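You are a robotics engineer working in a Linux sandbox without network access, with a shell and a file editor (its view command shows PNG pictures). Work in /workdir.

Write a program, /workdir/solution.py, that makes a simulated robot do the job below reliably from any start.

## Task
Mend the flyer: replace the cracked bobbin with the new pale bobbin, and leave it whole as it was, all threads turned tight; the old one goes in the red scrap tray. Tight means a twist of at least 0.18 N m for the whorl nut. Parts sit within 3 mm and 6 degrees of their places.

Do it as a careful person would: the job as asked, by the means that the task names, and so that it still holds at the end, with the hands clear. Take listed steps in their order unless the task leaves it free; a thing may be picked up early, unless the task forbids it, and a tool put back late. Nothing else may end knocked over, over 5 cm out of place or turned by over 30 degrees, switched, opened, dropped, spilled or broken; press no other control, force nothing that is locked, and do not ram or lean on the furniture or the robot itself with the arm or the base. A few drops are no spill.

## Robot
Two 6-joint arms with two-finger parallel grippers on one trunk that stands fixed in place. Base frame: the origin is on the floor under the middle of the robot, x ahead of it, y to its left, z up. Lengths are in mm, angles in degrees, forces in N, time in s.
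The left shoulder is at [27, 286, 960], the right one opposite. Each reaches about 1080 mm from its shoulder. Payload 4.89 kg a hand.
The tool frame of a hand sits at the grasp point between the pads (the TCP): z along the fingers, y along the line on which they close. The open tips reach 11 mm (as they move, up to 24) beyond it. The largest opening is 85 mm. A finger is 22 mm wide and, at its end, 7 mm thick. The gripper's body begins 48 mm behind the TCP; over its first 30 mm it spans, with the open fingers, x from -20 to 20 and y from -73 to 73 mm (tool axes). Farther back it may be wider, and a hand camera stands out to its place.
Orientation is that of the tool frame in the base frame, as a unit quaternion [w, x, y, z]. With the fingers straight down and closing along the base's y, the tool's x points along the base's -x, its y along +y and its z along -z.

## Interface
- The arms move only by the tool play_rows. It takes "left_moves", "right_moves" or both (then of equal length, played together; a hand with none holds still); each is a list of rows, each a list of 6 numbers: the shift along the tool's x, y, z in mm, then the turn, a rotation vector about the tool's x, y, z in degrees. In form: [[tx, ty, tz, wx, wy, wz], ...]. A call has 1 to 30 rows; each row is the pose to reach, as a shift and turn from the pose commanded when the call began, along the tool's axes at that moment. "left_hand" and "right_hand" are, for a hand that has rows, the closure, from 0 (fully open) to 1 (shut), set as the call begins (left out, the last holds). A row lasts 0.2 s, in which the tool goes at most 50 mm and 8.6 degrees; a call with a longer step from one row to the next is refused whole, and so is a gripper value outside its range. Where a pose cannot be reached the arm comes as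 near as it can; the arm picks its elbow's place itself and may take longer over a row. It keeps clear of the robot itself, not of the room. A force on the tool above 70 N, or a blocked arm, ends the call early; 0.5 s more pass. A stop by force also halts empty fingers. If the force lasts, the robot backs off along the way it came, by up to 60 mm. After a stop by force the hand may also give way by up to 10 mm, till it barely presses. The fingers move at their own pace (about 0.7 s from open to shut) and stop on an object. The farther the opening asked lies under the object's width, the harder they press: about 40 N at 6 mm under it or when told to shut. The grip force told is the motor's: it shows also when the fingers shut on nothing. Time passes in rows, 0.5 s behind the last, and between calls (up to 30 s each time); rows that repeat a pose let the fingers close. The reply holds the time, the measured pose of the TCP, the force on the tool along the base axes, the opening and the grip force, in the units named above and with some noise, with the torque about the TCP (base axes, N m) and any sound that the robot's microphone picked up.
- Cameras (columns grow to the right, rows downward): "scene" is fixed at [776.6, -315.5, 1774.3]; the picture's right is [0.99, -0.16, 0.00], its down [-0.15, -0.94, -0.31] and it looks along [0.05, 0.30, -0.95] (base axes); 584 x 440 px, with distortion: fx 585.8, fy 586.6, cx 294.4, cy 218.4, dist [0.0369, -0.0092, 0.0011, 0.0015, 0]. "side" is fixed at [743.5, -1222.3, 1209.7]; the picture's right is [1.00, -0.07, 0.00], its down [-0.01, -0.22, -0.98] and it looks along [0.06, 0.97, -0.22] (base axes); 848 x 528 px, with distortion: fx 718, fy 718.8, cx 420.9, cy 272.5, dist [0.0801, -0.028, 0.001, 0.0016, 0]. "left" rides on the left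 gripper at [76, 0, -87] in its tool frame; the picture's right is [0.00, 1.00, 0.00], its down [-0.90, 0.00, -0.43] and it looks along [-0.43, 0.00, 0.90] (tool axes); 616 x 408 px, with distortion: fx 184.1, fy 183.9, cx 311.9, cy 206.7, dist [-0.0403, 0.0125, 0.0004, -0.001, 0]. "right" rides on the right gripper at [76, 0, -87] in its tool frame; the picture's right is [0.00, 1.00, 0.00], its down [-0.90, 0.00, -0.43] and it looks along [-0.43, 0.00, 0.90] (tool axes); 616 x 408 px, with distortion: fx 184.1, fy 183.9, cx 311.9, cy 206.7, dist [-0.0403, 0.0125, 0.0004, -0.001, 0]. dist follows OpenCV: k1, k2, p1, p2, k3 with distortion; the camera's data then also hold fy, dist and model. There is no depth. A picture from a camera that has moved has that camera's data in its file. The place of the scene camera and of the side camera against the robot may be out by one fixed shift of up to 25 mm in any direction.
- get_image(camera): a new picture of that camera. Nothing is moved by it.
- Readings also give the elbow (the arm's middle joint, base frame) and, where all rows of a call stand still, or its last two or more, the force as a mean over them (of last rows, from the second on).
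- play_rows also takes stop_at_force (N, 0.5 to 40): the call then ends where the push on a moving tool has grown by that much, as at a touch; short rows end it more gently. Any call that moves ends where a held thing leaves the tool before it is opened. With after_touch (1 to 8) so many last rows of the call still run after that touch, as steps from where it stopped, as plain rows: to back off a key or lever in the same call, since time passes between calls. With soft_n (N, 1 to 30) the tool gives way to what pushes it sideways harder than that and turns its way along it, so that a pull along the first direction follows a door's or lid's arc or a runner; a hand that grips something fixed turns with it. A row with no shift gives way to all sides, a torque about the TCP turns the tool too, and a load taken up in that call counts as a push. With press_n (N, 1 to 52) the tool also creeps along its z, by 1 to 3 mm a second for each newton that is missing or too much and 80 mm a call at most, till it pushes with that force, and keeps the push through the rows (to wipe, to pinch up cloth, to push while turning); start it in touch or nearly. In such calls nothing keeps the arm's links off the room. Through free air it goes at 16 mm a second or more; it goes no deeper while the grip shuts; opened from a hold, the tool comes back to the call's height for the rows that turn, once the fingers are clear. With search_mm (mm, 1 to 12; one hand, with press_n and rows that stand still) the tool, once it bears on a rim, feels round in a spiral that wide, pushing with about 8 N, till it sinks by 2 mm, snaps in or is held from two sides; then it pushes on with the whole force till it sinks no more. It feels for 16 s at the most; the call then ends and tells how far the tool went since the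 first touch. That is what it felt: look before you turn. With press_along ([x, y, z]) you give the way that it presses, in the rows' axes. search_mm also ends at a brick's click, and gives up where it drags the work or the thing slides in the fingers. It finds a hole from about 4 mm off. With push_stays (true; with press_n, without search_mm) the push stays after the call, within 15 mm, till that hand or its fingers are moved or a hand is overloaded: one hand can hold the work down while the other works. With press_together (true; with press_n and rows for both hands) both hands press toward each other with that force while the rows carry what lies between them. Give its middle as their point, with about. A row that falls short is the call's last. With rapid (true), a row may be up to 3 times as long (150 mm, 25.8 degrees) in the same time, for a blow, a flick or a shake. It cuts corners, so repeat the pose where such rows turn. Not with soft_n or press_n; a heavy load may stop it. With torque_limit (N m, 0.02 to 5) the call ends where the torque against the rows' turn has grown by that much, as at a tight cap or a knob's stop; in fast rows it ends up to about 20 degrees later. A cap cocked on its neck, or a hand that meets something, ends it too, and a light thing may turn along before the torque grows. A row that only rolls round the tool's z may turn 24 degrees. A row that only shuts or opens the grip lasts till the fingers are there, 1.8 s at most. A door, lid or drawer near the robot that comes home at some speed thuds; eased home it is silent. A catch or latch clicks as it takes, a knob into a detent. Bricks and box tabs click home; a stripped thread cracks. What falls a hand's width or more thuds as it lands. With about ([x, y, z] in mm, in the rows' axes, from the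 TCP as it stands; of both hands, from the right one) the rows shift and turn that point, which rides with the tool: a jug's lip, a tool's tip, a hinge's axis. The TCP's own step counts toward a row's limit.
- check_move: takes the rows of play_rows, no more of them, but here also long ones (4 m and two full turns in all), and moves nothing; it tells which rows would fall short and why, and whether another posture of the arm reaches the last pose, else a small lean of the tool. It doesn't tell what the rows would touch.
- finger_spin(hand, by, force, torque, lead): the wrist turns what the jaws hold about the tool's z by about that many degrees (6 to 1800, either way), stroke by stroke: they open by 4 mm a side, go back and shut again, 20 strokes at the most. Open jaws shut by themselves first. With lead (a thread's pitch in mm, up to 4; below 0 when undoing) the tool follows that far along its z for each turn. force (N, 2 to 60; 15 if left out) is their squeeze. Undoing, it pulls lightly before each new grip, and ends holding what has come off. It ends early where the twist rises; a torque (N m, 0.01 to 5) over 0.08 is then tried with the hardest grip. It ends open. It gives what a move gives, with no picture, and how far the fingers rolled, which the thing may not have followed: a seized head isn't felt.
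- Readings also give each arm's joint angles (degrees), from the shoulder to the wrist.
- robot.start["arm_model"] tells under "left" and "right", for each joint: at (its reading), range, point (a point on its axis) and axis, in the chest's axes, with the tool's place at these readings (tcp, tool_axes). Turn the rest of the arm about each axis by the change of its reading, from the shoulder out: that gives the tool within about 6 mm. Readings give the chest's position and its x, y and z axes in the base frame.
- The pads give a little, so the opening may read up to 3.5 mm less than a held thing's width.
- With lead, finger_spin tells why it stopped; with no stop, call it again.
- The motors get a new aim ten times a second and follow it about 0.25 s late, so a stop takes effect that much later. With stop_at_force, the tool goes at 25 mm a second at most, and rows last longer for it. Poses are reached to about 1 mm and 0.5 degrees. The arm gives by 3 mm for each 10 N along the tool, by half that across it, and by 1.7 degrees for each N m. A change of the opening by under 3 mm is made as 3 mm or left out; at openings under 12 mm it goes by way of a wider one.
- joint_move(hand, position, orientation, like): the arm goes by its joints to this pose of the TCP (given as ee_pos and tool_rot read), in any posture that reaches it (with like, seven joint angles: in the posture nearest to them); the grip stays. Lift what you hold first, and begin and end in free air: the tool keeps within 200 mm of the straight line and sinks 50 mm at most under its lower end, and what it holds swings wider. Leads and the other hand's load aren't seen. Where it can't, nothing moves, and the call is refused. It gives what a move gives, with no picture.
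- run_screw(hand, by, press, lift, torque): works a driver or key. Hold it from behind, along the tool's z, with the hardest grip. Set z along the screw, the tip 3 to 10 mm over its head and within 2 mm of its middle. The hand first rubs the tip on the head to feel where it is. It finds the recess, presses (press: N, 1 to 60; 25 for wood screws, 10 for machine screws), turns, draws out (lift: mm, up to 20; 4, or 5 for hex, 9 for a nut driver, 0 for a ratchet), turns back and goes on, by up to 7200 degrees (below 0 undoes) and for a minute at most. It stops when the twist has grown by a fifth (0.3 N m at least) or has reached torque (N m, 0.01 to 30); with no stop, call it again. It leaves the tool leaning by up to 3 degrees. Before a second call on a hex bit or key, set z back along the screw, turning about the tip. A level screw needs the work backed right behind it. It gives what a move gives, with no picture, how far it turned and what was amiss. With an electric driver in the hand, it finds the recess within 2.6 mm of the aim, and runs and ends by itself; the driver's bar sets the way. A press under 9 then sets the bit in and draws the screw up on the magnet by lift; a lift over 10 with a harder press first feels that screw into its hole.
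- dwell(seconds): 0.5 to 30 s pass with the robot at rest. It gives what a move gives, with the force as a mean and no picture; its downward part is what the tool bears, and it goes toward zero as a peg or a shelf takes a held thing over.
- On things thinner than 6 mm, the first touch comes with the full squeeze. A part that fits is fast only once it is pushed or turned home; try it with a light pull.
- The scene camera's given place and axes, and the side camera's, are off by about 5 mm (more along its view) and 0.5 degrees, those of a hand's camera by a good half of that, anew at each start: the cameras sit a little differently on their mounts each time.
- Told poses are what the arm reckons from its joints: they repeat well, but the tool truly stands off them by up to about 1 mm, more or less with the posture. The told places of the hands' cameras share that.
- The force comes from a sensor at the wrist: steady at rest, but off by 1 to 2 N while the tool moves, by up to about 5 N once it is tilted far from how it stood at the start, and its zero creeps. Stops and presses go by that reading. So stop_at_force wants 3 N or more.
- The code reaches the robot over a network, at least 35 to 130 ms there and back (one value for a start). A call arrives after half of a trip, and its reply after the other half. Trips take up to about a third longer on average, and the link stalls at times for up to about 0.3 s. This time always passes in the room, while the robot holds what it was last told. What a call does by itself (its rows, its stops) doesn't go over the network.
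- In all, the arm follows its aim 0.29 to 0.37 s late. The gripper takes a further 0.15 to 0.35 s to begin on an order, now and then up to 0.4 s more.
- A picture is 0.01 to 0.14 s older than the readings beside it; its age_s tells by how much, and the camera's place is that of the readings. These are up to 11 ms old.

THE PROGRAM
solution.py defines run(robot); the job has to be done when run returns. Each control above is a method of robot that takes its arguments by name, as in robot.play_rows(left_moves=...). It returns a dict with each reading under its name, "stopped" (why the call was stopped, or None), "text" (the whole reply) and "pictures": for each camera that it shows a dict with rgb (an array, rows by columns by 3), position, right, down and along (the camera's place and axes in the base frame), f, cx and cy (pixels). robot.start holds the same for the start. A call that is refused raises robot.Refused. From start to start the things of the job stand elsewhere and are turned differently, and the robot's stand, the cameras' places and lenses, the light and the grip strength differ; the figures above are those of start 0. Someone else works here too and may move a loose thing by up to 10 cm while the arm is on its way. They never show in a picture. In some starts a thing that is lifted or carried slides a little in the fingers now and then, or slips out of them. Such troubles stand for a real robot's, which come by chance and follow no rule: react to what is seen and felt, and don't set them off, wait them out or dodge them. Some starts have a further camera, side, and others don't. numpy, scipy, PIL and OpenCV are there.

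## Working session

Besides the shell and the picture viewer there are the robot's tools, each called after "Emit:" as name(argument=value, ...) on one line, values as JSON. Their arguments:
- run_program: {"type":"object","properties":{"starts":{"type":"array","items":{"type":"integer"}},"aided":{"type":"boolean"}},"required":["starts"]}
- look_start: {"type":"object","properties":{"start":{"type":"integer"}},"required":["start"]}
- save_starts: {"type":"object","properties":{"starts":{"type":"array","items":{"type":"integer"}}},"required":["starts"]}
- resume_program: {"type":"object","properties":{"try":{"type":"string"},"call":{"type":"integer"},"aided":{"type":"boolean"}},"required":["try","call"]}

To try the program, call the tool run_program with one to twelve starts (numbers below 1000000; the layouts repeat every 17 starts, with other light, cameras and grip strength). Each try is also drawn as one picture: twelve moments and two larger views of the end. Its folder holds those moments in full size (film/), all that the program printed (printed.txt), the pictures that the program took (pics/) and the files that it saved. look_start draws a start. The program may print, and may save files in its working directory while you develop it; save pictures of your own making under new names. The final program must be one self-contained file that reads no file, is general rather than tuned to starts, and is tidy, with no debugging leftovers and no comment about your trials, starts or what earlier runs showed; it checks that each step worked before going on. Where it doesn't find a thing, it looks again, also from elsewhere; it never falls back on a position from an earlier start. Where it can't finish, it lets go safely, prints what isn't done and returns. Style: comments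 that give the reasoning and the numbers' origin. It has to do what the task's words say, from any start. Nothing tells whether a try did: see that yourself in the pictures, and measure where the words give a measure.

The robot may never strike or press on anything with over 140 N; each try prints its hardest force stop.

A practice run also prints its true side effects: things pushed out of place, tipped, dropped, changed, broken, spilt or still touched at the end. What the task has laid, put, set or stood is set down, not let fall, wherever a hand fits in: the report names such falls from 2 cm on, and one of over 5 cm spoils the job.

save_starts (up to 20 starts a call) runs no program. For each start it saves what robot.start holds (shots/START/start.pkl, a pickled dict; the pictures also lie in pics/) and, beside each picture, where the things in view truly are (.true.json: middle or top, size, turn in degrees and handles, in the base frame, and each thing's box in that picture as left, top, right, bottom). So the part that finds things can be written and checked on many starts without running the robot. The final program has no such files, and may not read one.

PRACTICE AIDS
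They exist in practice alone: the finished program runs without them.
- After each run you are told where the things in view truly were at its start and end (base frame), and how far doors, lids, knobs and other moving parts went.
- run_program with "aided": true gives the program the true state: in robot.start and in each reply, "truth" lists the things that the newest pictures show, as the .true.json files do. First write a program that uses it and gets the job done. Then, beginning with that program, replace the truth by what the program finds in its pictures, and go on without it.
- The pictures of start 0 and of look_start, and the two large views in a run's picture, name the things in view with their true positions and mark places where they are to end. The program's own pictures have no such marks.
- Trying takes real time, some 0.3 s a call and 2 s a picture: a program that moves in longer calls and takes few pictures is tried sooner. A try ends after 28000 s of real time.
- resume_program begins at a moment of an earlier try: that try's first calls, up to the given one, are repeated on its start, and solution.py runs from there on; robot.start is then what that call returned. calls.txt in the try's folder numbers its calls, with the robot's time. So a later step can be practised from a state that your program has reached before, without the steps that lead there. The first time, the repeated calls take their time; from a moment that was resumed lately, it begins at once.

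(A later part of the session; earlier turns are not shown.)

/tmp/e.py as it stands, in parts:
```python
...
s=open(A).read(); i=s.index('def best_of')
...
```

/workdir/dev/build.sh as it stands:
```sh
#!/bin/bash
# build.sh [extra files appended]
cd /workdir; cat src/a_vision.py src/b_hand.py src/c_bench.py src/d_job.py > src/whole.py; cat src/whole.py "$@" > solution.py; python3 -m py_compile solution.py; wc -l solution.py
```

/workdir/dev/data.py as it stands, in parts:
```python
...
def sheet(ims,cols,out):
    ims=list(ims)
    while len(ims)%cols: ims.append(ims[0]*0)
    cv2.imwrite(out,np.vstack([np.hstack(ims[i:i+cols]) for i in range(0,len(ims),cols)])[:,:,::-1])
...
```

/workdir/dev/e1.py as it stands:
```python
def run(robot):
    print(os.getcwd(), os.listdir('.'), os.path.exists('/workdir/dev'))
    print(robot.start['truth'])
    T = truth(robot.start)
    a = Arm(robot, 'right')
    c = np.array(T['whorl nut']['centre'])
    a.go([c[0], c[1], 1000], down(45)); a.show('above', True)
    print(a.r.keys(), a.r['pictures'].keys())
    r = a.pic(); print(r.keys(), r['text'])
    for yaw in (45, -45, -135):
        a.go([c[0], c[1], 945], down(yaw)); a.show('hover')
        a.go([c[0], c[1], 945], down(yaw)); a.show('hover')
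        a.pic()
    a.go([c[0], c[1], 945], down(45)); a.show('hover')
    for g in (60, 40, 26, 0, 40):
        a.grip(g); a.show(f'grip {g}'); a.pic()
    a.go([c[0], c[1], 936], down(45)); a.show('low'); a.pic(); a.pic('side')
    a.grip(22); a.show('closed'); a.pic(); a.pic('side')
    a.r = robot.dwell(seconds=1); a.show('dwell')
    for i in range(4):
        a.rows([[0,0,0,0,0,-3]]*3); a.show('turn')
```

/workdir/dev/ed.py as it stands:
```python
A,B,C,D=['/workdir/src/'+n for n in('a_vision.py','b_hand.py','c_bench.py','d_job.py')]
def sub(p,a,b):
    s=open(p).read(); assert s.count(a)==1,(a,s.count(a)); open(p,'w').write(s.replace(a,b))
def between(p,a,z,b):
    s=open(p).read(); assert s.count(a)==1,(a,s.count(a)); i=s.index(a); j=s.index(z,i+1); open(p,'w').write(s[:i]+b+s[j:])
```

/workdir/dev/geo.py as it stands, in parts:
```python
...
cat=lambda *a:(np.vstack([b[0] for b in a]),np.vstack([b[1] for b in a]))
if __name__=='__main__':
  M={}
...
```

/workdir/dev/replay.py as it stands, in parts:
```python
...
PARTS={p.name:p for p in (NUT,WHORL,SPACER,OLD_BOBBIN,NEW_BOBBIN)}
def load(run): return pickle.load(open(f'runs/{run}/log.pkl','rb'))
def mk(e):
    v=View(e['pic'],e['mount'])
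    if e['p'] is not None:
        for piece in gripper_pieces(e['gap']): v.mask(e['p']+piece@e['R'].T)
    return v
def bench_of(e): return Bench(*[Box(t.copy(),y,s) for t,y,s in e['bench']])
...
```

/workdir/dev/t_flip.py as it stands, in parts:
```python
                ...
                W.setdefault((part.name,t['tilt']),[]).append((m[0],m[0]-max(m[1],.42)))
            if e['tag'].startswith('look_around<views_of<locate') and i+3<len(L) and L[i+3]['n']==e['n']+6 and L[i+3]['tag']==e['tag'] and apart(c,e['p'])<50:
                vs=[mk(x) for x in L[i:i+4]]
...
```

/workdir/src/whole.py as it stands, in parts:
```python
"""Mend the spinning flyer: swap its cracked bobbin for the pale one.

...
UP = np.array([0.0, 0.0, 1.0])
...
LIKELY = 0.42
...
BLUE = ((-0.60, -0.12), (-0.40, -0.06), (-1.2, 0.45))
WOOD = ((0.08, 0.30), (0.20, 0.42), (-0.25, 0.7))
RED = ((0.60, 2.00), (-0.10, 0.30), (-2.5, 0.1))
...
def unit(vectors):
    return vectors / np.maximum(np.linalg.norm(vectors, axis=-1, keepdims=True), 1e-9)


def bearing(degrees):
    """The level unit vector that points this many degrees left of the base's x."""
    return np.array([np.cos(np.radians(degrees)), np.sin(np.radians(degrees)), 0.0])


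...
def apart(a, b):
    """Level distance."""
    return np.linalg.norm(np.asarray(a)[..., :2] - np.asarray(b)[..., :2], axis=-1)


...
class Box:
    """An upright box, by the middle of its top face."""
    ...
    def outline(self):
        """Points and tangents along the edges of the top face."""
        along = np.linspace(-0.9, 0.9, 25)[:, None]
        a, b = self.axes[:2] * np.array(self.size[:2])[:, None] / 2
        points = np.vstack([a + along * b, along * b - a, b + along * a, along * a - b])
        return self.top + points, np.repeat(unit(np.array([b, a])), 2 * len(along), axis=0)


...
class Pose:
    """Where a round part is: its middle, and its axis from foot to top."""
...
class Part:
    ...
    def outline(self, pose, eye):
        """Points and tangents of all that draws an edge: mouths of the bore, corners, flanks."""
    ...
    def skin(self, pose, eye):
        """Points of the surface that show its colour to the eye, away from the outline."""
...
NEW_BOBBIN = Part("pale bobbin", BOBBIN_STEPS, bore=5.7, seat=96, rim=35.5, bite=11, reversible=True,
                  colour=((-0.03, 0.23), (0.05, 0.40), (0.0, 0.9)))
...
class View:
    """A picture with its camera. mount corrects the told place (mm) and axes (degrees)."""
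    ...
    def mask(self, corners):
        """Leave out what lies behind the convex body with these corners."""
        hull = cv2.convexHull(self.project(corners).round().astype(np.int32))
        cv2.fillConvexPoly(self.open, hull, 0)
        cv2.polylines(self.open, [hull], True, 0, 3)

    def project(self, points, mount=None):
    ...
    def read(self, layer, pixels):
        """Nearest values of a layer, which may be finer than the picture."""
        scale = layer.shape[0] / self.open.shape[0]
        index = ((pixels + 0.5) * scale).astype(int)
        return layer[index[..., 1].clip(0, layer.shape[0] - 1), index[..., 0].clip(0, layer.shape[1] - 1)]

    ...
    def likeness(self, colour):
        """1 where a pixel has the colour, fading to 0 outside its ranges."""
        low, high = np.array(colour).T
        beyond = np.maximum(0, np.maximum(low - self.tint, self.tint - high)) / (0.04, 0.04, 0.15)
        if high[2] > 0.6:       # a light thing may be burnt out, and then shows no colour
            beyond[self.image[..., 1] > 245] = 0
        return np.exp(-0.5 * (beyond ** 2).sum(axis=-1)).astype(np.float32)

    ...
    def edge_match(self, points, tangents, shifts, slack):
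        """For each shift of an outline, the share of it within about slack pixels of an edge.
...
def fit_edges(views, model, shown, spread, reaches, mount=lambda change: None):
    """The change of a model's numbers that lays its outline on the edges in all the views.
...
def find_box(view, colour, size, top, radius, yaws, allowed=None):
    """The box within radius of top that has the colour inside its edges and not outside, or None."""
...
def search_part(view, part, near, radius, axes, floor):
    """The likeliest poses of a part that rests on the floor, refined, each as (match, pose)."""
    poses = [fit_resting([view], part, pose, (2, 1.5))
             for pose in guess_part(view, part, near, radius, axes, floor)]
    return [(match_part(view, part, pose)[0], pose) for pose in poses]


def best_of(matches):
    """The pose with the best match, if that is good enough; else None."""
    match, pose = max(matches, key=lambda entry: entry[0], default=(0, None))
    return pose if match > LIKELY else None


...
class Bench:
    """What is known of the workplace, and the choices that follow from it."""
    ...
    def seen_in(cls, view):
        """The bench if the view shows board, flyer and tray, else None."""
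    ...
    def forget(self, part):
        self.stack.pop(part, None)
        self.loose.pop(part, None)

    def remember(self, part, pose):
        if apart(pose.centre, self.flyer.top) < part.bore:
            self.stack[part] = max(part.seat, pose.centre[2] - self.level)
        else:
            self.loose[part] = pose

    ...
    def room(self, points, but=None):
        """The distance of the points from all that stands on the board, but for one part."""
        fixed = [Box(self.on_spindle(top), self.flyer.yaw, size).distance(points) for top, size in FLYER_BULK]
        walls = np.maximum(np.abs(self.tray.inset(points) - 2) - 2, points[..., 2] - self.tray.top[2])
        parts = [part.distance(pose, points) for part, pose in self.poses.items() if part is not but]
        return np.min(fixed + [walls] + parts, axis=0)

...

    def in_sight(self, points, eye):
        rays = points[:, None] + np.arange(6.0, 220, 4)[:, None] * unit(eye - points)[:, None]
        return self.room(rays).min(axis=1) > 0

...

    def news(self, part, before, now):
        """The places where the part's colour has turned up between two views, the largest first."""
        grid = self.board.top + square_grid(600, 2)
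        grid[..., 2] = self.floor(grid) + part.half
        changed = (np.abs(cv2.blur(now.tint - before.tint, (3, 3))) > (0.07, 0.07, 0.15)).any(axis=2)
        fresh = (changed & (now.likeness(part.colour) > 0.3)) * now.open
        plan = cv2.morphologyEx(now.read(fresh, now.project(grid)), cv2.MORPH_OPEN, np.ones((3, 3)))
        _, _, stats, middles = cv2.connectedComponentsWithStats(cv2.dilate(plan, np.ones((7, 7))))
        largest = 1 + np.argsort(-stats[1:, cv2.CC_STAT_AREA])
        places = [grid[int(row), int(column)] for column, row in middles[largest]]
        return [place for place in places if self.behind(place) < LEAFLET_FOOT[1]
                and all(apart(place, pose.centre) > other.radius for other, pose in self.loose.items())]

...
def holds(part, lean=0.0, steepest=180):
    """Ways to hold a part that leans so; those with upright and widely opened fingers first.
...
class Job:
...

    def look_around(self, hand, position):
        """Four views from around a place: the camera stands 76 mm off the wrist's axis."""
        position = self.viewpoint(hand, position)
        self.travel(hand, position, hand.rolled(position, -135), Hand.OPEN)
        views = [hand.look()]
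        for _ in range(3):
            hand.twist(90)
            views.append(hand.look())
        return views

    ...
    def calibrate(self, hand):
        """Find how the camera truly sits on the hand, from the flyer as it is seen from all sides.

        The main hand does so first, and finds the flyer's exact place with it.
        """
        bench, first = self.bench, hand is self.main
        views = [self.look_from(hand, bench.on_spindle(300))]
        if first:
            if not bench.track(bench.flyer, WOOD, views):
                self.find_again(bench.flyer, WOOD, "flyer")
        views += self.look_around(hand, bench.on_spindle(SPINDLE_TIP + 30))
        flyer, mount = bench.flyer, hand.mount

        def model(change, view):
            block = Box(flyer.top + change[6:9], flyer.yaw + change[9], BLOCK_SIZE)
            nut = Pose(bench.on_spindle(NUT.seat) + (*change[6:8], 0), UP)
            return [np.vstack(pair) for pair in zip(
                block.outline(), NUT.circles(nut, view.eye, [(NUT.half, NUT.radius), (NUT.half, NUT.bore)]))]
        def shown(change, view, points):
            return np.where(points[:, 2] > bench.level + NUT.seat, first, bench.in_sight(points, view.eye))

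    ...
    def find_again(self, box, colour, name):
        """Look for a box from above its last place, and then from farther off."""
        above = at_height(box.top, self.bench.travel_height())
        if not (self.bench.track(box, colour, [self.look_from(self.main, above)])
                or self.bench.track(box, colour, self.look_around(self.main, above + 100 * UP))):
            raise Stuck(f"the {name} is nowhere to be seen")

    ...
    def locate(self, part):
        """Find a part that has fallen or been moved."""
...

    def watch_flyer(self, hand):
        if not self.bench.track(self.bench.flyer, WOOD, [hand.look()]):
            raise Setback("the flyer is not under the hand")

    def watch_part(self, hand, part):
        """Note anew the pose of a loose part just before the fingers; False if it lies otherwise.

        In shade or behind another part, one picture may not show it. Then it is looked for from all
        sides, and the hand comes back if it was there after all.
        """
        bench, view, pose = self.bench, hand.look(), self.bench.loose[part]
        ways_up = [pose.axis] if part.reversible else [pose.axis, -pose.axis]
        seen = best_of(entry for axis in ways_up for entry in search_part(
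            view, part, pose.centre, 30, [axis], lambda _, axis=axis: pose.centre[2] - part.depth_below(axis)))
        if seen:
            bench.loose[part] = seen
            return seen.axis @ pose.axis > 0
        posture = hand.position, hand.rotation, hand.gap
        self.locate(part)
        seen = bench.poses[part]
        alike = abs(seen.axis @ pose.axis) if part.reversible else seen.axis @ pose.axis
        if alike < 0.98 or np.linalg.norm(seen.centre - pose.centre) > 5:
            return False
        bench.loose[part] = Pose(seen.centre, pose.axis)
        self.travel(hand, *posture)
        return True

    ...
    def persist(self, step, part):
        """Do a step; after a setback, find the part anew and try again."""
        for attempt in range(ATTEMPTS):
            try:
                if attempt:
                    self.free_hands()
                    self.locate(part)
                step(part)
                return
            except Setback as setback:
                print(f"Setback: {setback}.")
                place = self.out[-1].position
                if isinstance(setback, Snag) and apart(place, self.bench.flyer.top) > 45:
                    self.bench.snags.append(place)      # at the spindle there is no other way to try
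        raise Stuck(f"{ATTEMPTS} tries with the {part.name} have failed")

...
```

```bash
cd /workdir && python3 - <<'E'
import sys; sys.path.insert(0,'dev')
from ed import *
sub(A,'''        if high[2] > 0.6:       # a light thing may be burnt out, and then shows no colour
            beyond[self.image[..., 1] > 245] = 0
''','''        if high[2] > 0.6:       # a light thing may be burnt out: first its red, then all its colour
            beyond[self.image[..., 0] > 245, 0] = 0
            beyond[self.image[..., 1] > 245] = 0
''')
E
dev/build.sh; cat > dev/t_track.py <<'E'
import sys,glob,collections; sys.path[:0]=['dev','src']
from replay import *
rng=np.random.default_rng(0)
def held(e):
    for p in PARTS.values():
        t=e['truth'].get(p.name)
        if t and abs(e['gap']-2*p.radius)<3.5:
            h=next(holds(p)); c=e['p']+e['R']@h.centre
            if np.linalg.norm(c-t['centre'])<8: return p,Pose(c,UP)
    return None,None
def mkv(e):
    v=mk(e); p,pose=held(e)
    if p: v.mask(p.outline(pose,v.eye)[0])
    return v
def full(e):
    b=bench_of(e); hp,_=held(e)
    for p in PARTS.values():
        b.forget(p)
        if p is not hp and p.name in e['truth']: b.remember(p,Pose(np.array(e['truth'][p.name]['centre']),UP))
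    return b
def cases(run):
    L=load(run); i=0
    while i<len(L)-1:
        e=L[i]; t=e['tag']; k=4 if t.startswith('look_around') else 1
        if e['bench'] and e['p'] is not None and i+k<len(L):
            nxt=bench_of(L[i+k]); kinds=[]
            if t.startswith('watch_flyer') or t.startswith('look_around<put_on'): kinds=['flyer']
            elif 'find_again' in t or t.startswith('scrap'): kinds=['tray']
            elif t.startswith('look_around<views_of'): kinds=[n for n in('flyer','tray') if apart(getattr(nxt,n).top,e['p'])<150]
            elif t.startswith('look_around<calib'): kinds=['board']
            elif t.startswith('look_from<calib'): kinds=['flyer']
            for n in kinds:
                es=[dict(x,mount=L[i+k]['mount']) for x in L[i:i+k]] if n=='board' else L[i:i+k]
                yield n,'<'.join(t.split('<')[:2]),es,getattr(nxt,n)
        i+=k
RUNS=[f.split('/')[1] for f in sorted(glob.glob('runs/016_*/log.pkl')+glob.glob('runs/011_*/log.pkl')+glob.glob('runs/010_*/log.pkl'))]
def fit(b,rough,views):
    moved=lambda c: Box(rough.top+(*c[:2],0),rough.yaw+c[2],rough.size)
    return moved(fit_edges(views,lambda c,v:moved(c).outline(),lambda c,v,p:b.in_sight(p,v.eye),np.array([10,10,5]),(5,3,1.5,1.5)))
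def score(b,box,views,slack=1.0):
    r=[]
    for v in views:
        p,t=box.outline(); s=b.in_sight(p,v.eye)&(v.read(v.open,v.project(p))>0)
        r.append(v.edge_match(p[s],t[s],np.zeros((1,3)),slack)[0] if s.any() else 0)
    return np.median(r)
if __name__=='__main__':
    good,bad=collections.defaultdict(list),collections.defaultdict(list)
    for run in RUNS:
        for n,t,es,true in cases(run):
            views=[mkv(e) for e in es]; b=full(es[0]); box=getattr(b,n); box.top,box.yaw=true.top.copy(),true.yaw
            good[n,t].append(score(b,fit(b,true,views),views))
            for d in (8,14,25,60):
                box.top=true.top+d*bearing(rng.uniform(0,360)); box.yaw=true.yaw+rng.normal()*4
                f=fit(b,box,views)
                if apart(f.top,true.top)>2.5: bad[n,t].append((score(b,f,views),apart(f.top,true.top)))
    for k in good:
        B=np.array(sorted(bad[k])[::-1][:4])
        print(k,len(good[k]),np.percentile(good[k],[0,2,10,50]),'bad',len(bad[k]),np.percentile([x[0] for x in bad[k]],[50,90,98]),B.round(2).tolist())
E
time python3 dev/t_track.py
```

```text
1597 solution.py
('flyer', 'look_from<calibrate') 25 [0.3  0.52 0.82 0.92] bad 71 [0.17 0.4  0.62] [[0.88, 3.04], [0.62, 52.1], [0.61, 51.18], [0.48, 32.14]]
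('board', 'look_around<calibrate') 25 [0.36 0.46 0.71 0.86] bad 86 [0.28 0.44 0.68] [[0.75, 7.43], [0.73, 7.89], [0.66, 9.83], [0.65, 8.95]]
('flyer', 'watch_flyer<pick') 79 [0.11 0.68 0.93 0.97] bad 243 [0.12 0.33 0.51] [[0.94, 5.22], [0.64, 26.06], [0.53, 20.39], [0.51, 59.94]]
('tray', 'look_from<find_again') 18 [0.85 0.86 0.89 0.95] bad 51 [0.38 0.6  0.75] [[0.87, 3.66], [0.75, 10.18], [0.7, 4.36], [0.61, 8.36]]
('tray', 'scrap<') 18 [0.69 0.69 0.71 0.86] bad 68 [0.25 0.61 0.94] [[0.98, 2.5], [0.94, 2.52], [0.93, 3.07], [0.83, 2.72]]
('flyer', 'watch_flyer<slide_on') 146 [0.88 0.89 0.91 0.96] bad 438 [0.13 0.34 0.51] [[0.98, 4.1], [0.75, 59.96], [0.69, 21.47], [0.68, 12.83]]
('flyer', 'look_around<views_of') 1 [0.86 0.86 0.86 0.86] bad 3 [0.08 0.13 0.14] [[0.14, 61.95], [0.08, 22.31], [0.06, 10.83]]
real	2m5.682s
user	2m2.890s
sys	0m2.528s
```

```bash
cd /workdir && cat > /tmp/t.py <<'E'
import sys; sys.path[:0]=['/workdir/dev']
from t_track import *
ims=[]
for run in RUNS:
    for n,t,es,true in cases(run):
        views=[mkv(e) for e in es]; b=full(es[0]); box=getattr(b,n); box.top,box.yaw=true.top.copy(),true.yaw
        f=fit(b,true,views); s=score(b,f,views)
        if s<0.78 and n!='board' or s<0.5:
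            print(run,n,t,es[0]['n'],round(s,2),f.top,es[0]['truth']['spinning flyer']['centre'])
            v=views[0]; im=v.picture['rgb'].copy(); p=f.outline()[0]; p=p[b.in_sight(p,v.eye)]
            for q in v.project(p): cv2.circle(im,tuple(map(int,q.round())),1,(0,255,0),-1)
            cv2.putText(im,f'{run} {n} {s:.2f}',(112,60),0,.5,(255,255,0),1); ims.append(im[40:360,108:508])
sheet(ims[:12],4,'/tmp/m.png')
E
python3 /tmp/t.py
```

```text
010_start20 tray scrap< 124 0.73 [1005.58 -133.19  778.5 ] [774.0, -63.0, 836.0]
010_start23 tray scrap< 125 0.73 [ 985.98 -221.14  779.  ] [819.0, -112.0, 836.0]
010_start28 tray scrap< 123 0.71 [ 932.63 -171.39  778.1 ] [685.0, -18.0, 836.0]
010_start30 tray scrap< 123 0.69 [939.24 -26.24 778.1 ] [754.0, 172.0, 836.0]
011_start22 flyer watch_flyer<pick 135 0.11 [883.59 227.26 775.9 ] [834.0, 168.0, 836.0]
011_start22 flyer look_from<calibrate 188 0.3 [811.71 139.85 775.9 ] [834.0, 168.0, 836.0]
011_start22 board look_around<calibrate 191 0.36 [760.51 129.04 747.9 ] [834.0, 168.0, 836.0]
011_start27 flyer watch_flyer<pick 126 0.49 [ 704.79 -146.47  776.1 ] [719.0, -116.0, 836.0]
016_start22 tray scrap< 146 0.75 [959.38  -3.47 777.9 ] [836.0, 161.0, 836.0]
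016_start33 tray scrap< 147 0.7 [ 983.34 -128.01  777.8 ] [720.0, 0.0, 836.0]
016_start36 flyer look_from<calibrate 9 0.76 [579.56  32.85 776.2 ] [571.0, 34.0, 836.0]
016_start36 tray scrap< 145 0.76 [865.4 -71.8 778.2] [571.0, 34.0, 836.0]
```

View /tmp/m.png

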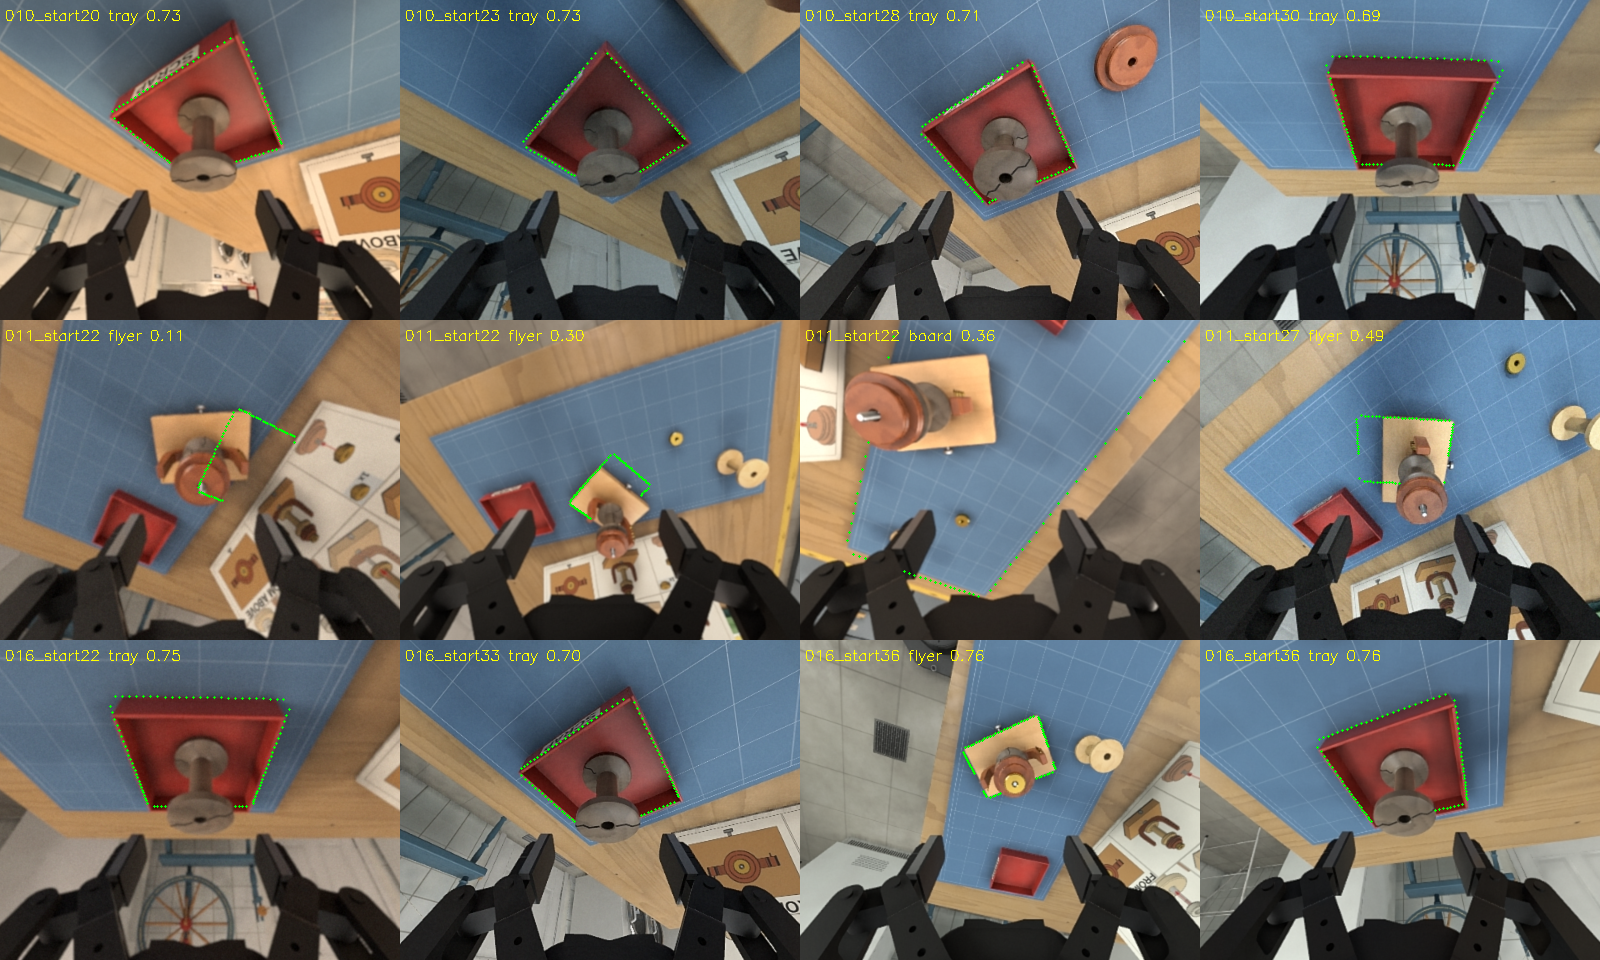

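```bash
cd /workdir && python3 - <<'E'
import sys; sys.path.insert(0,'dev')
from ed import *
between(C,'    def in_sight(self','    def news(','''    def in_sight(self, points, view):
        rays = points[:, None] + np.arange(6.0, 220, 4)[:, None] * unit(view.eye - points)[:, None]
        return (self.room(rays).min(axis=1) > 0) & (view.read(view.open, view.project(points)) > 0)

    def fit_box(self, rough, views):
        """A box refined by its edges, as (match, box)."""
        def moved(change):
            return Box(rough.top + (*change[:2], 0), rough.yaw + change[2], rough.size)

        def match(view):
            shown = self.in_sight(points, view)
            return view.edge_match(points[shown], tangents[shown], np.zeros((1, 3)), 1.0)[0]

        fine = moved(fit_edges(views, lambda change, view: moved(change).outline(),
                               lambda change, view, points: self.in_sight(points, view),
                               np.array([10, 10, 5]), (5, 3, 1.5, 1.5)))
        points, tangents = fine.outline()
        return np.median([match(view) for view in views]), fine

    def track(self, box, colour, views):
        """Follow a box, which may have been moved by 100 mm; False if the views don't show it.

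        It is tried where it was and where its colour shows. A true fit matches by 0.75 or more.
        """
        guesses = [box] + [find_box(view, colour, box.size, box.top, 130, box.yaw + np.arange(-40, 41, 4))
                           for view in views]
        found = best_of((self.fit_box(guess, views) for guess in guesses if guess), 0.6)
        if found:
            box.top, box.yaw = found.top, found.yaw
        return bool(found)

''')
sub(D,'bench.in_sight(points, view.eye))','bench.in_sight(points, view))')
sub(A,'''def best_of(matches):
    """The pose with the best match, if that is good enough; else None."""
    match, pose = max(matches, key=lambda entry: entry[0], default=(0, None))
    return pose if match > LIKELY else None''','''def best_of(matches, enough=LIKELY):
    """The pose with the best match, if that is good enough; else None."""
    match, pose = max(matches, key=lambda entry: entry[0], default=(0, None))
    return pose if match > enough else None''')
sub(D,'''        """Do a step; after a setback, find the part anew and try again."""''','''        """Do a step; after a setback, find the part and the flyer anew and try again."""''')
sub(D,'''                    self.locate(part)
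                step(part)''','''                    self.locate(part)
                    self.find_again(self.bench.flyer, WOOD, "flyer")
                step(part)''')
E
grep -n 'in_sight' src/[a-d]*.py; dev/build.sh; cat > dev/t_track2.py <<'E'
import sys; sys.path[:0]=['/workdir/dev']
from t_track import *
def relight(e,g):
    p=dict(e['pic']); p['rgb']=np.clip(p['rgb']*g,0,255).astype(np.uint8); return dict(e,pic=p)
if __name__=='__main__':
  res=collections.defaultdict(list)
  for run in [r for r in RUNS if r.startswith(sys.argv[1])]:
    for n,t,es,true in cases(run):
        for mode in ('same','light','moved','moved+light'):
            if n=='board' and 'moved' in mode: continue
            g=rng.choice([0.6,1.15,1.3])*(1+rng.uniform(-.05,.05,3)) if 'light' in mode else 1.
            views=[mkv(relight(e,g)) for e in es]; b=full(es[0]); box=getattr(b,n)
            if 'moved' in mode: box.top=true.top+rng.uniform(5,100)*bearing(rng.uniform(0,360)); box.yaw=true.yaw+rng.uniform(-30,30)
            ok=b.track(box,{'flyer':WOOD,'tray':RED,'board':BLUE}[n],views)
            res[n,t,mode].append(apart(box.top,true.top) if ok else np.nan)
  for k,v in res.items():
    v=np.array(v); print(k,len(v),'lost',np.isnan(v).sum(),'median %.2f'%np.nanmedian(v),np.sort(v[~np.isnan(v)])[-4:])
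E
(python3 dev/t_track2.py 016 > /tmp/o1 & python3 dev/t_track2.py 010 > /tmp/o2; wait); cat /tmp/o1; echo; cat /tmp/o2
```

```text
src/c_bench.py:98:    def in_sight(self, points, view):
src/c_bench.py:108:            shown = self.in_sight(points, view)
src/c_bench.py:112:                               lambda change, view, points: self.in_sight(points, view),
src/d_job.py:117:            return np.where(points[:, 2] > bench.level + NUT.seat, first, bench.in_sight(points, view))
1608 solution.py
('flyer', 'look_from<calibrate', 'same') 8 lost 0 median 0.05 [0.08 0.1  0.14 1.59]
('flyer', 'look_from<calibrate', 'light') 8 lost 0 median 0.17 [0.23 0.4  0.41 0.82]
('flyer', 'look_from<calibrate', 'moved') 8 lost 0 median 0.08 [0.09 0.11 0.14 1.9 ]
('flyer', 'look_from<calibrate', 'moved+light') 8 lost 0 median 0.25 [0.36 0.39 0.71 2.07]
('board', 'look_around<calibrate', 'same') 8 lost 1 median 0.30 [0.3  0.46 1.38 1.59]
('board', 'look_around<calibrate', 'light') 8 lost 0 median 0.32 [0.36 0.44 1.42 1.57]
('flyer', 'watch_flyer<pick', 'same') 32 lost 0 median 0.00 [0.   0.03 0.04 0.04]
('flyer', 'watch_flyer<pick', 'light') 32 lost 0 median 0.09 [0.35 0.36 0.44 0.46]
('flyer', 'watch_flyer<pick', 'moved') 32 lost 2 median 0.08 [0.17 0.3  0.31 0.87]
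('flyer', 'watch_flyer<pick', 'moved+light') 32 lost 5 median 0.13 [0.28 0.31 0.37 4.9 ]
('tray', 'look_from<find_again', 'same') 8 lost 0 median 0.00 [0.   0.   0.03 0.13]
('tray', 'look_from<find_again', 'light') 8 lost 0 median 0.09 [0.09 0.1  0.13 0.27]
('tray', 'look_from<find_again', 'moved') 8 lost 0 median 0.05 [0.06 0.07 0.1  0.17]
('tray', 'look_from<find_again', 'moved+light') 8 lost 0 median 0.08 [0.09 0.1  0.13 0.13]
('tray', 'scrap<', 'same') 8 lost 0 median 0.03 [ 0.05  0.08  8.61 12.34]
('tray', 'scrap<', 'light') 8 lost 0 median 0.05 [ 0.08  0.1   8.61 12.35]
('tray', 'scrap<', 'moved') 8 lost 0 median 0.02 [0.02 0.06 0.1  8.82]
('tray', 'scrap<', 'moved+light') 8 lost 0 median 0.05 [0.06 0.08 1.85 8.82]
('flyer', 'watch_flyer<slide_on', 'same') 66 lost 0 median 0.00 [0.06 0.07 0.09 0.16]
('flyer', 'watch_flyer<slide_on', 'light') 66 lost 0 median 0.12 [0.69 0.72 0.9  1.01]
('flyer', 'watch_flyer<slide_on', 'moved') 66 lost 2 median 0.07 [0.2  0.2  0.21 0.54]
('flyer', 'watch_flyer<slide_on', 'moved+light') 66 lost 1 median 0.10 [0.37 0.49 0.52 0.54]
('flyer', 'look_around<views_of', 'same') 1 lost 0 median 0.00 [0.]
('flyer', 'look_around<views_of', 'light') 1 lost 0 median 0.06 [0.06]
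('flyer', 'look_around<views_of', 'moved') 1 lost 0 median 0.21 [0.21]
('flyer', 'look_around<views_of', 'moved+light') 1 lost 0 median 0.09 [0.09]

('flyer', 'look_from<calibrate', 'same') 11 lost 0 median 0.04 [0.06 0.07 0.08 0.1 ]
('flyer', 'look_from<calibrate', 'light') 11 lost 0 median 0.09 [0.14 0.25 0.25 0.27]
('flyer', 'look_from<calibrate', 'moved') 11 lost 0 median 0.15 [0.23 0.3  0.45 0.55]
('flyer', 'look_from<calibrate', 'moved+light') 11 lost 0 median 0.15 [0.23 0.37 0.59 0.7 ]
('board', 'look_around<calibrate', 'same') 11 lost 0 median 0.62 [0.83 0.95 1.4  3.15]
('board', 'look_around<calibrate', 'light') 11 lost 0 median 0.55 [0.71 1.01 1.36 3.16]
('flyer', 'watch_flyer<pick', 'same') 41 lost 0 median 0.00 [0.   0.01 0.08 5.2 ]
('flyer', 'watch_flyer<pick', 'light') 41 lost 0 median 0.07 [0.27 0.28 0.3  5.07]
('flyer', 'watch_flyer<pick', 'moved') 41 lost 3 median 0.09 [0.23 0.27 0.28 0.36]
('flyer', 'watch_flyer<pick', 'moved+light') 41 lost 3 median 0.19 [0.36 0.55 0.61 4.71]
('tray', 'look_from<find_again', 'same') 10 lost 0 median 0.00 [0.02 0.05 0.11 0.14]
('tray', 'look_from<find_again', 'light') 10 lost 0 median 0.09 [0.11 0.14 0.16 1.56]
('tray', 'look_from<find_again', 'moved') 10 lost 0 median 0.07 [0.09 0.11 0.25 1.58]
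('tray', 'look_from<find_again', 'moved+light') 10 lost 0 median 0.06 [0.09 0.1  0.25 0.48]
('tray', 'scrap<', 'same') 10 lost 0 median 0.02 [ 0.03  0.22  3.08 13.37]
('tray', 'scrap<', 'light') 10 lost 0 median 0.14 [ 2.39  2.63  3.14 13.37]
('tray', 'scrap<', 'moved') 10 lost 0 median 1.25 [2.66 2.74 3.07 3.35]
('tray', 'scrap<', 'moved+light') 10 lost 0 median 0.05 [0.07 0.21 1.28 3.3 ]
('flyer', 'watch_flyer<slide_on', 'same') 80 lost 0 median 0.00 [0.05 0.05 0.07 0.08]
('flyer', 'watch_flyer<slide_on', 'light') 80 lost 0 median 0.08 [0.47 0.58 0.67 0.79]
('flyer', 'watch_flyer<slide_on', 'moved') 80 lost 7 median 0.07 [0.19 0.2  0.22 0.29]
('flyer', 'watch_flyer<slide_on', 'moved+light') 80 lost 5 median 0.12 [0.54 0.59 0.63 0.64]
```

```bash
cd /workdir && cat > dev/t_survey.py <<'E'
import sys,glob,json; sys.path[:0]=['/workdir/dev']
from replay import *
E=[]
for d in sorted(glob.glob('shots/*'),key=lambda s:int(s[6:]))[int(sys.argv[1])::2]:
    s=pickle.load(open(d+'/start.pkl','rb')); T={}
    for f in glob.glob(d+'/pics/*.true.json'):
        t=json.load(open(f)); T.update({x['name']:x for x in (t['things'] if isinstance(t,dict) else t)})
    v=View(s['pictures']['scene']); b=Bench.seen_in(v)
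    if not b: print(d,int(d[6:])%17,'NONE'); continue
    e=[apart(b.flyer.top,T['whorl nut']['centre']),apart(b.tray.top,T['red scrap tray']['top']),apart(b.loose[NEW_BOBBIN].centre,T['pale bobbin']['centre']) if b.loose else -1,abs((b.flyer.yaw-T['spinning flyer']['yaw']+90)%180-90)]
    if max(e)>22 or min(e)<0 or e[3]>6: print(d,int(d[6:])%17,np.array(e))
    E.append(e)
print(np.percentile(E,[50,90],axis=0))
E
(python3 dev/t_survey.py 0 > /tmp/o1 & python3 dev/t_survey.py 1 > /tmp/o2; wait); cat /tmp/o1 /tmp/o2
```

```text
shots/1017 14 [ 3.95 21.61 42.7   1.  ]
shots/1019 16 [10.3  15.21 24.02  1.  ]
[[ 7.37  8.99 10.05  1.  ]
 [12.27 18.04 17.63  2.  ]]
[[ 9.3   9.91 12.43  1.  ]
 [15.43 17.35 18.92  2.  ]]
```

```bash
cd /workdir && cat > dev/t_light.py <<'E'
import sys; sys.path[:0]=['/workdir/dev']
from t_track2 import *
res=collections.defaultdict(list)
for run in RUNS[int(sys.argv[1])::2]:
    L=load(run)
    for e in L:
        if e['tag'].startswith('watch_part'):
            c=[(np.linalg.norm(np.array(t['centre'])-e['p']-60*e['R'][:,2]),n) for n,t in e['truth'].items() if n in PARTS]
            d,n=min(c); t=e['truth'][n]; part=PARTS[n]
            if apart(t['centre'],e['p'])>25 or t['tilt']>1: continue
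            ce=np.array(t['centre'])
            for g in (0.6,0.8,1,1.15,1.3):
                v=mk(relight(e,g*(1+rng.uniform(-.05,.05,3))))
                r=[x for ax in ([UP] if part.reversible else [UP,-UP]) for x in search_part(v,part,ce,30,[ax],lambda _:ce[2]-part.half)]
                m,p=max(r,key=lambda x:x[0],default=(0,None))
                ok=p is not None and p.axis[2]>0 and apart(p.centre,ce)<2.5
                res[n,g].append(m if ok else -m)
for k in sorted(res): print(k,len(res[k]),np.sort(res[k])[:5],'median %.2f'%np.median(res[k]))
E
(python3 dev/t_light.py 0 > /tmp/o3 & python3 dev/t_light.py 1 > /tmp/o4; wait); paste /tmp/o3 /tmp/o4 | sed -E "s/\t\([^)]*\)/ |/"
```

```text
('cracked bobbin', 0.6) 8 [0.59 0.64 0.66 0.72 0.73] median 0.72 | 6 [0.67 0.71 0.75 0.77 0.79] median 0.76
('cracked bobbin', 0.8) 8 [0.64 0.7  0.75 0.75 0.79] median 0.77 | 6 [0.74 0.75 0.77 0.8  0.82] median 0.78
('cracked bobbin', 1) 8 [0.68 0.7  0.76 0.77 0.79] median 0.78 | 6 [0.72 0.76 0.77 0.81 0.84] median 0.79
('cracked bobbin', 1.15) 8 [0.69 0.7  0.76 0.76 0.81] median 0.78 | 6 [0.77 0.78 0.79 0.81 0.83] median 0.80
('cracked bobbin', 1.3) 8 [0.68 0.69 0.76 0.77 0.84] median 0.80 | 6 [0.77 0.77 0.8  0.81 0.85] median 0.80
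('grooved whorl', 0.6) 22 [0.66 0.66 0.69 0.7  0.72] median 0.76 | 17 [0.66 0.68 0.71 0.72 0.75] median 0.79
('grooved whorl', 0.8) 22 [0.66 0.67 0.69 0.71 0.72] median 0.78 | 17 [0.67 0.68 0.72 0.72 0.76] median 0.78
('grooved whorl', 1) 22 [0.67 0.67 0.71 0.71 0.73] median 0.78 | 17 [0.68 0.71 0.72 0.72 0.75] median 0.79
('grooved whorl', 1.15) 22 [0.66 0.66 0.71 0.71 0.73] median 0.79 | 17 [0.67 0.71 0.73 0.73 0.76] median 0.79
('grooved whorl', 1.3) 22 [0.66 0.67 0.69 0.72 0.73] median 0.78 | 17 [0.67 0.72 0.72 0.74 0.74] median 0.79
('nylon spacer', 0.6) 22 [-0.83  0.74  0.76  0.78  0.78] median 0.82 | 16 [-0.1  -0.1   0.66  0.72  0.75] median 0.86
('nylon spacer', 0.8) 22 [-0.84  0.75  0.77  0.79  0.79] median 0.83 | 16 [-0.07  0.68  0.71  0.71  0.8 ] median 0.84
('nylon spacer', 1) 22 [-0.84  0.78  0.79  0.79  0.79] median 0.82 | 16 [0.68 0.72 0.74 0.76 0.8 ] median 0.85
('nylon spacer', 1.15) 22 [-0.8   0.71  0.71  0.72  0.75] median 0.81 | 16 [0.66 0.67 0.71 0.74 0.81] median 0.82
('nylon spacer', 1.3) 22 [-0.7   0.61  0.63  0.65  0.67] median 0.77 | 16 [0.64 0.65 0.65 0.66 0.77] median 0.81
('pale bobbin', 0.6) 11 [0.49 0.69 0.73 0.76 0.78] median 0.79 | 10 [0.64 0.72 0.75 0.77 0.81] median 0.81
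('pale bobbin', 0.8) 11 [0.62 0.7  0.75 0.76 0.78] median 0.79 | 10 [0.65 0.76 0.77 0.79 0.82] median 0.82
('pale bobbin', 1) 11 [0.61 0.71 0.77 0.78 0.78] median 0.81 | 10 [-0.08  0.68  0.79  0.8   0.81] median 0.82
('pale bobbin', 1.15) 11 [0.62 0.62 0.76 0.78 0.78] median 0.80 | 10 [0.7  0.77 0.79 0.8  0.81] median 0.82
('pale bobbin', 1.3) 11 [0.6  0.63 0.76 0.77 0.79] median 0.80 | 10 [0.69 0.76 0.76 0.79 0.81] median 0.81
('whorl nut', 0.6) 27 [0.64 0.71 0.73 0.78 0.78] median 0.83 | 19 [0.33 0.4  0.59 0.65 0.66] median 0.77
('whorl nut', 0.8) 27 [0.66 0.71 0.73 0.78 0.79] median 0.82 | 19 [0.31 0.34 0.42 0.59 0.68] median 0.76
('whorl nut', 1) 27 [0.67 0.71 0.76 0.77 0.79] median 0.82 | 19 [0.36 0.59 0.68 0.69 0.7 ] median 0.79
('whorl nut', 1.15) 27 [0.68 0.71 0.75 0.76 0.77] median 0.83 | 19 [0.6  0.67 0.69 0.71 0.71] median 0.79
('whorl nut', 1.3) 27 [0.67 0.68 0.68 0.72 0.72] median 0.80 | 19 [0.59 0.62 0.69 0.69 0.7 ] median 0.76
```

```bash
cd /workdir && cat > dev/t_col.py <<'E'
import sys; sys.path[:0]=['/workdir/dev']
from t_track2 import *
ims=[]; C=collections.defaultdict(list)
ALL=[f.split('/')[1] for f in sorted(glob.glob('runs/*/log.pkl')) if f[5:8] in('009','010','011','012','016','024')]
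for run in ALL:
    for e in load(run):
        if e['tag'].startswith('watch_part'):
            c=[(np.linalg.norm(np.array(t['centre'])-e['p']-60*e['R'][:,2]),n) for n,t in e['truth'].items() if n in PARTS]
            d,n=min(c); t=e['truth'][n]; part=PARTS[n]
            if apart(t['centre'],e['p'])>25 or t['tilt']>1: continue
            pose=Pose(np.array(t['centre']),UP); worst=(9,)
            for g in ([1,1,1],[1.05,1,.95],[.95,1,1.05],[1,1.05,1],[1,.95,1]):
                v=mk(relight(e,np.array(g))); px=v.project(part.skin(pose,v.eye)); l=v.read(v.likeness(part.colour),px).mean(); tn=np.median(v.read(v.tint,px),axis=0)
                if g==[1,1,1]: C[n].append(tn); t0=tn
                if l<worst[0]: worst=(l,g,tn,v)
            if worst[0]<0.65:
                print(run,e['n'],n,'%.2f'%worst[0],worst[1],t0,worst[2]); im=worst[3].picture['rgb'].copy(); cv2.putText(im,f"{run} {e['n']}",(2,14),0,.5,(255,255,0),1); ims.append(cv2.resize(im,(462,306)))
for n in C: print(n,np.min(C[n],axis=0),np.max(C[n],axis=0),PARTS[n].colour)
sheet(ims[:9],3,'/tmp/m.png')
E
python3 dev/t_col.py
```

```text
009_start17 194 whorl nut 0.64 [1, 0.95, 1] [-0.02  0.18  0.51] [-0.02  0.18  0.51]
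009_start20 103 nylon spacer 0.01 [1.05, 1, 0.95] [0.02 0.08 0.8 ] [0.16 0.21 0.5 ]
009_start20 125 pale bobbin 0.52 [1.05, 1, 0.95] [0.13 0.32 0.65] [0.22 0.45 0.4 ]
009_start20 147 nylon spacer 0.01 [1.05, 1, 0.95] [0.03 0.08 0.7 ] [0.16 0.2  0.49]
009_start21 276 whorl nut 0.64 [1, 0.95, 1] [0.04 0.46 1.04] [0.04 0.46 1.04]
009_start22 105 nylon spacer 0.29 [1.05, 1, 0.95] [0.   0.06 0.74] [0.12 0.15 0.74]
009_start22 127 pale bobbin 0.56 [1.05, 1, 0.95] [0.15 0.33 0.46] [0.27 0.41 0.46]
010_start20 105 nylon spacer 0.20 [1.05, 1, 0.95] [-0.03  0.07  0.7 ] [0.06 0.2  0.52]
010_start20 128 pale bobbin 0.54 [1.05, 1, 0.95] [0.08 0.32 0.64] [0.17 0.44 0.39]
010_start20 160 nylon spacer 0.02 [1.05, 1, 0.95] [0.02 0.08 0.74] [0.1  0.2  0.52]
016_start22 127 nylon spacer 0.31 [1.05, 1, 0.95] [0.   0.05 0.75] [0.12 0.15 0.76]
016_start22 150 pale bobbin 0.53 [1.05, 1, 0.95] [0.16 0.33 0.46] [0.27 0.42 0.45]
016_start34 215 whorl nut 0.33 [0.95, 1, 1.05] [-0.01  0.11  0.5 ] [-0.01  0.11  0.5 ]
016_start34 231 whorl nut 0.40 [1, 0.95, 1] [-0.01  0.13  0.5 ] [-0.01  0.13  0.5 ]
whorl nut [-0.08  0.11 -0.37] [0.27 0.87 1.04] ((-0.04, 0.3), (0.2, 1.1), (-0.9, 0.9))
grooved whorl [ 0.3   0.16 -0.33] [0.5  0.36 0.1 ] ((0.26, 0.65), (0.12, 0.42), (-1.0, 0.25))
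nylon spacer [-0.04 -0.01  0.43] [0.03 0.08 0.8 ] ((-0.09, 0.07), (-0.07, 0.09), (-0.2, 1.0))
cracked bobbin [ 0.07  0.11 -0.23] [0.12 0.15 0.05] ((0.02, 0.18), (0.02, 0.17), (-1.0, 0.25))
pale bobbin [0.05 0.23 0.28] [0.17 0.33 0.65] ((-0.03, 0.23), (0.05, 0.4), (0.0, 0.9))
```

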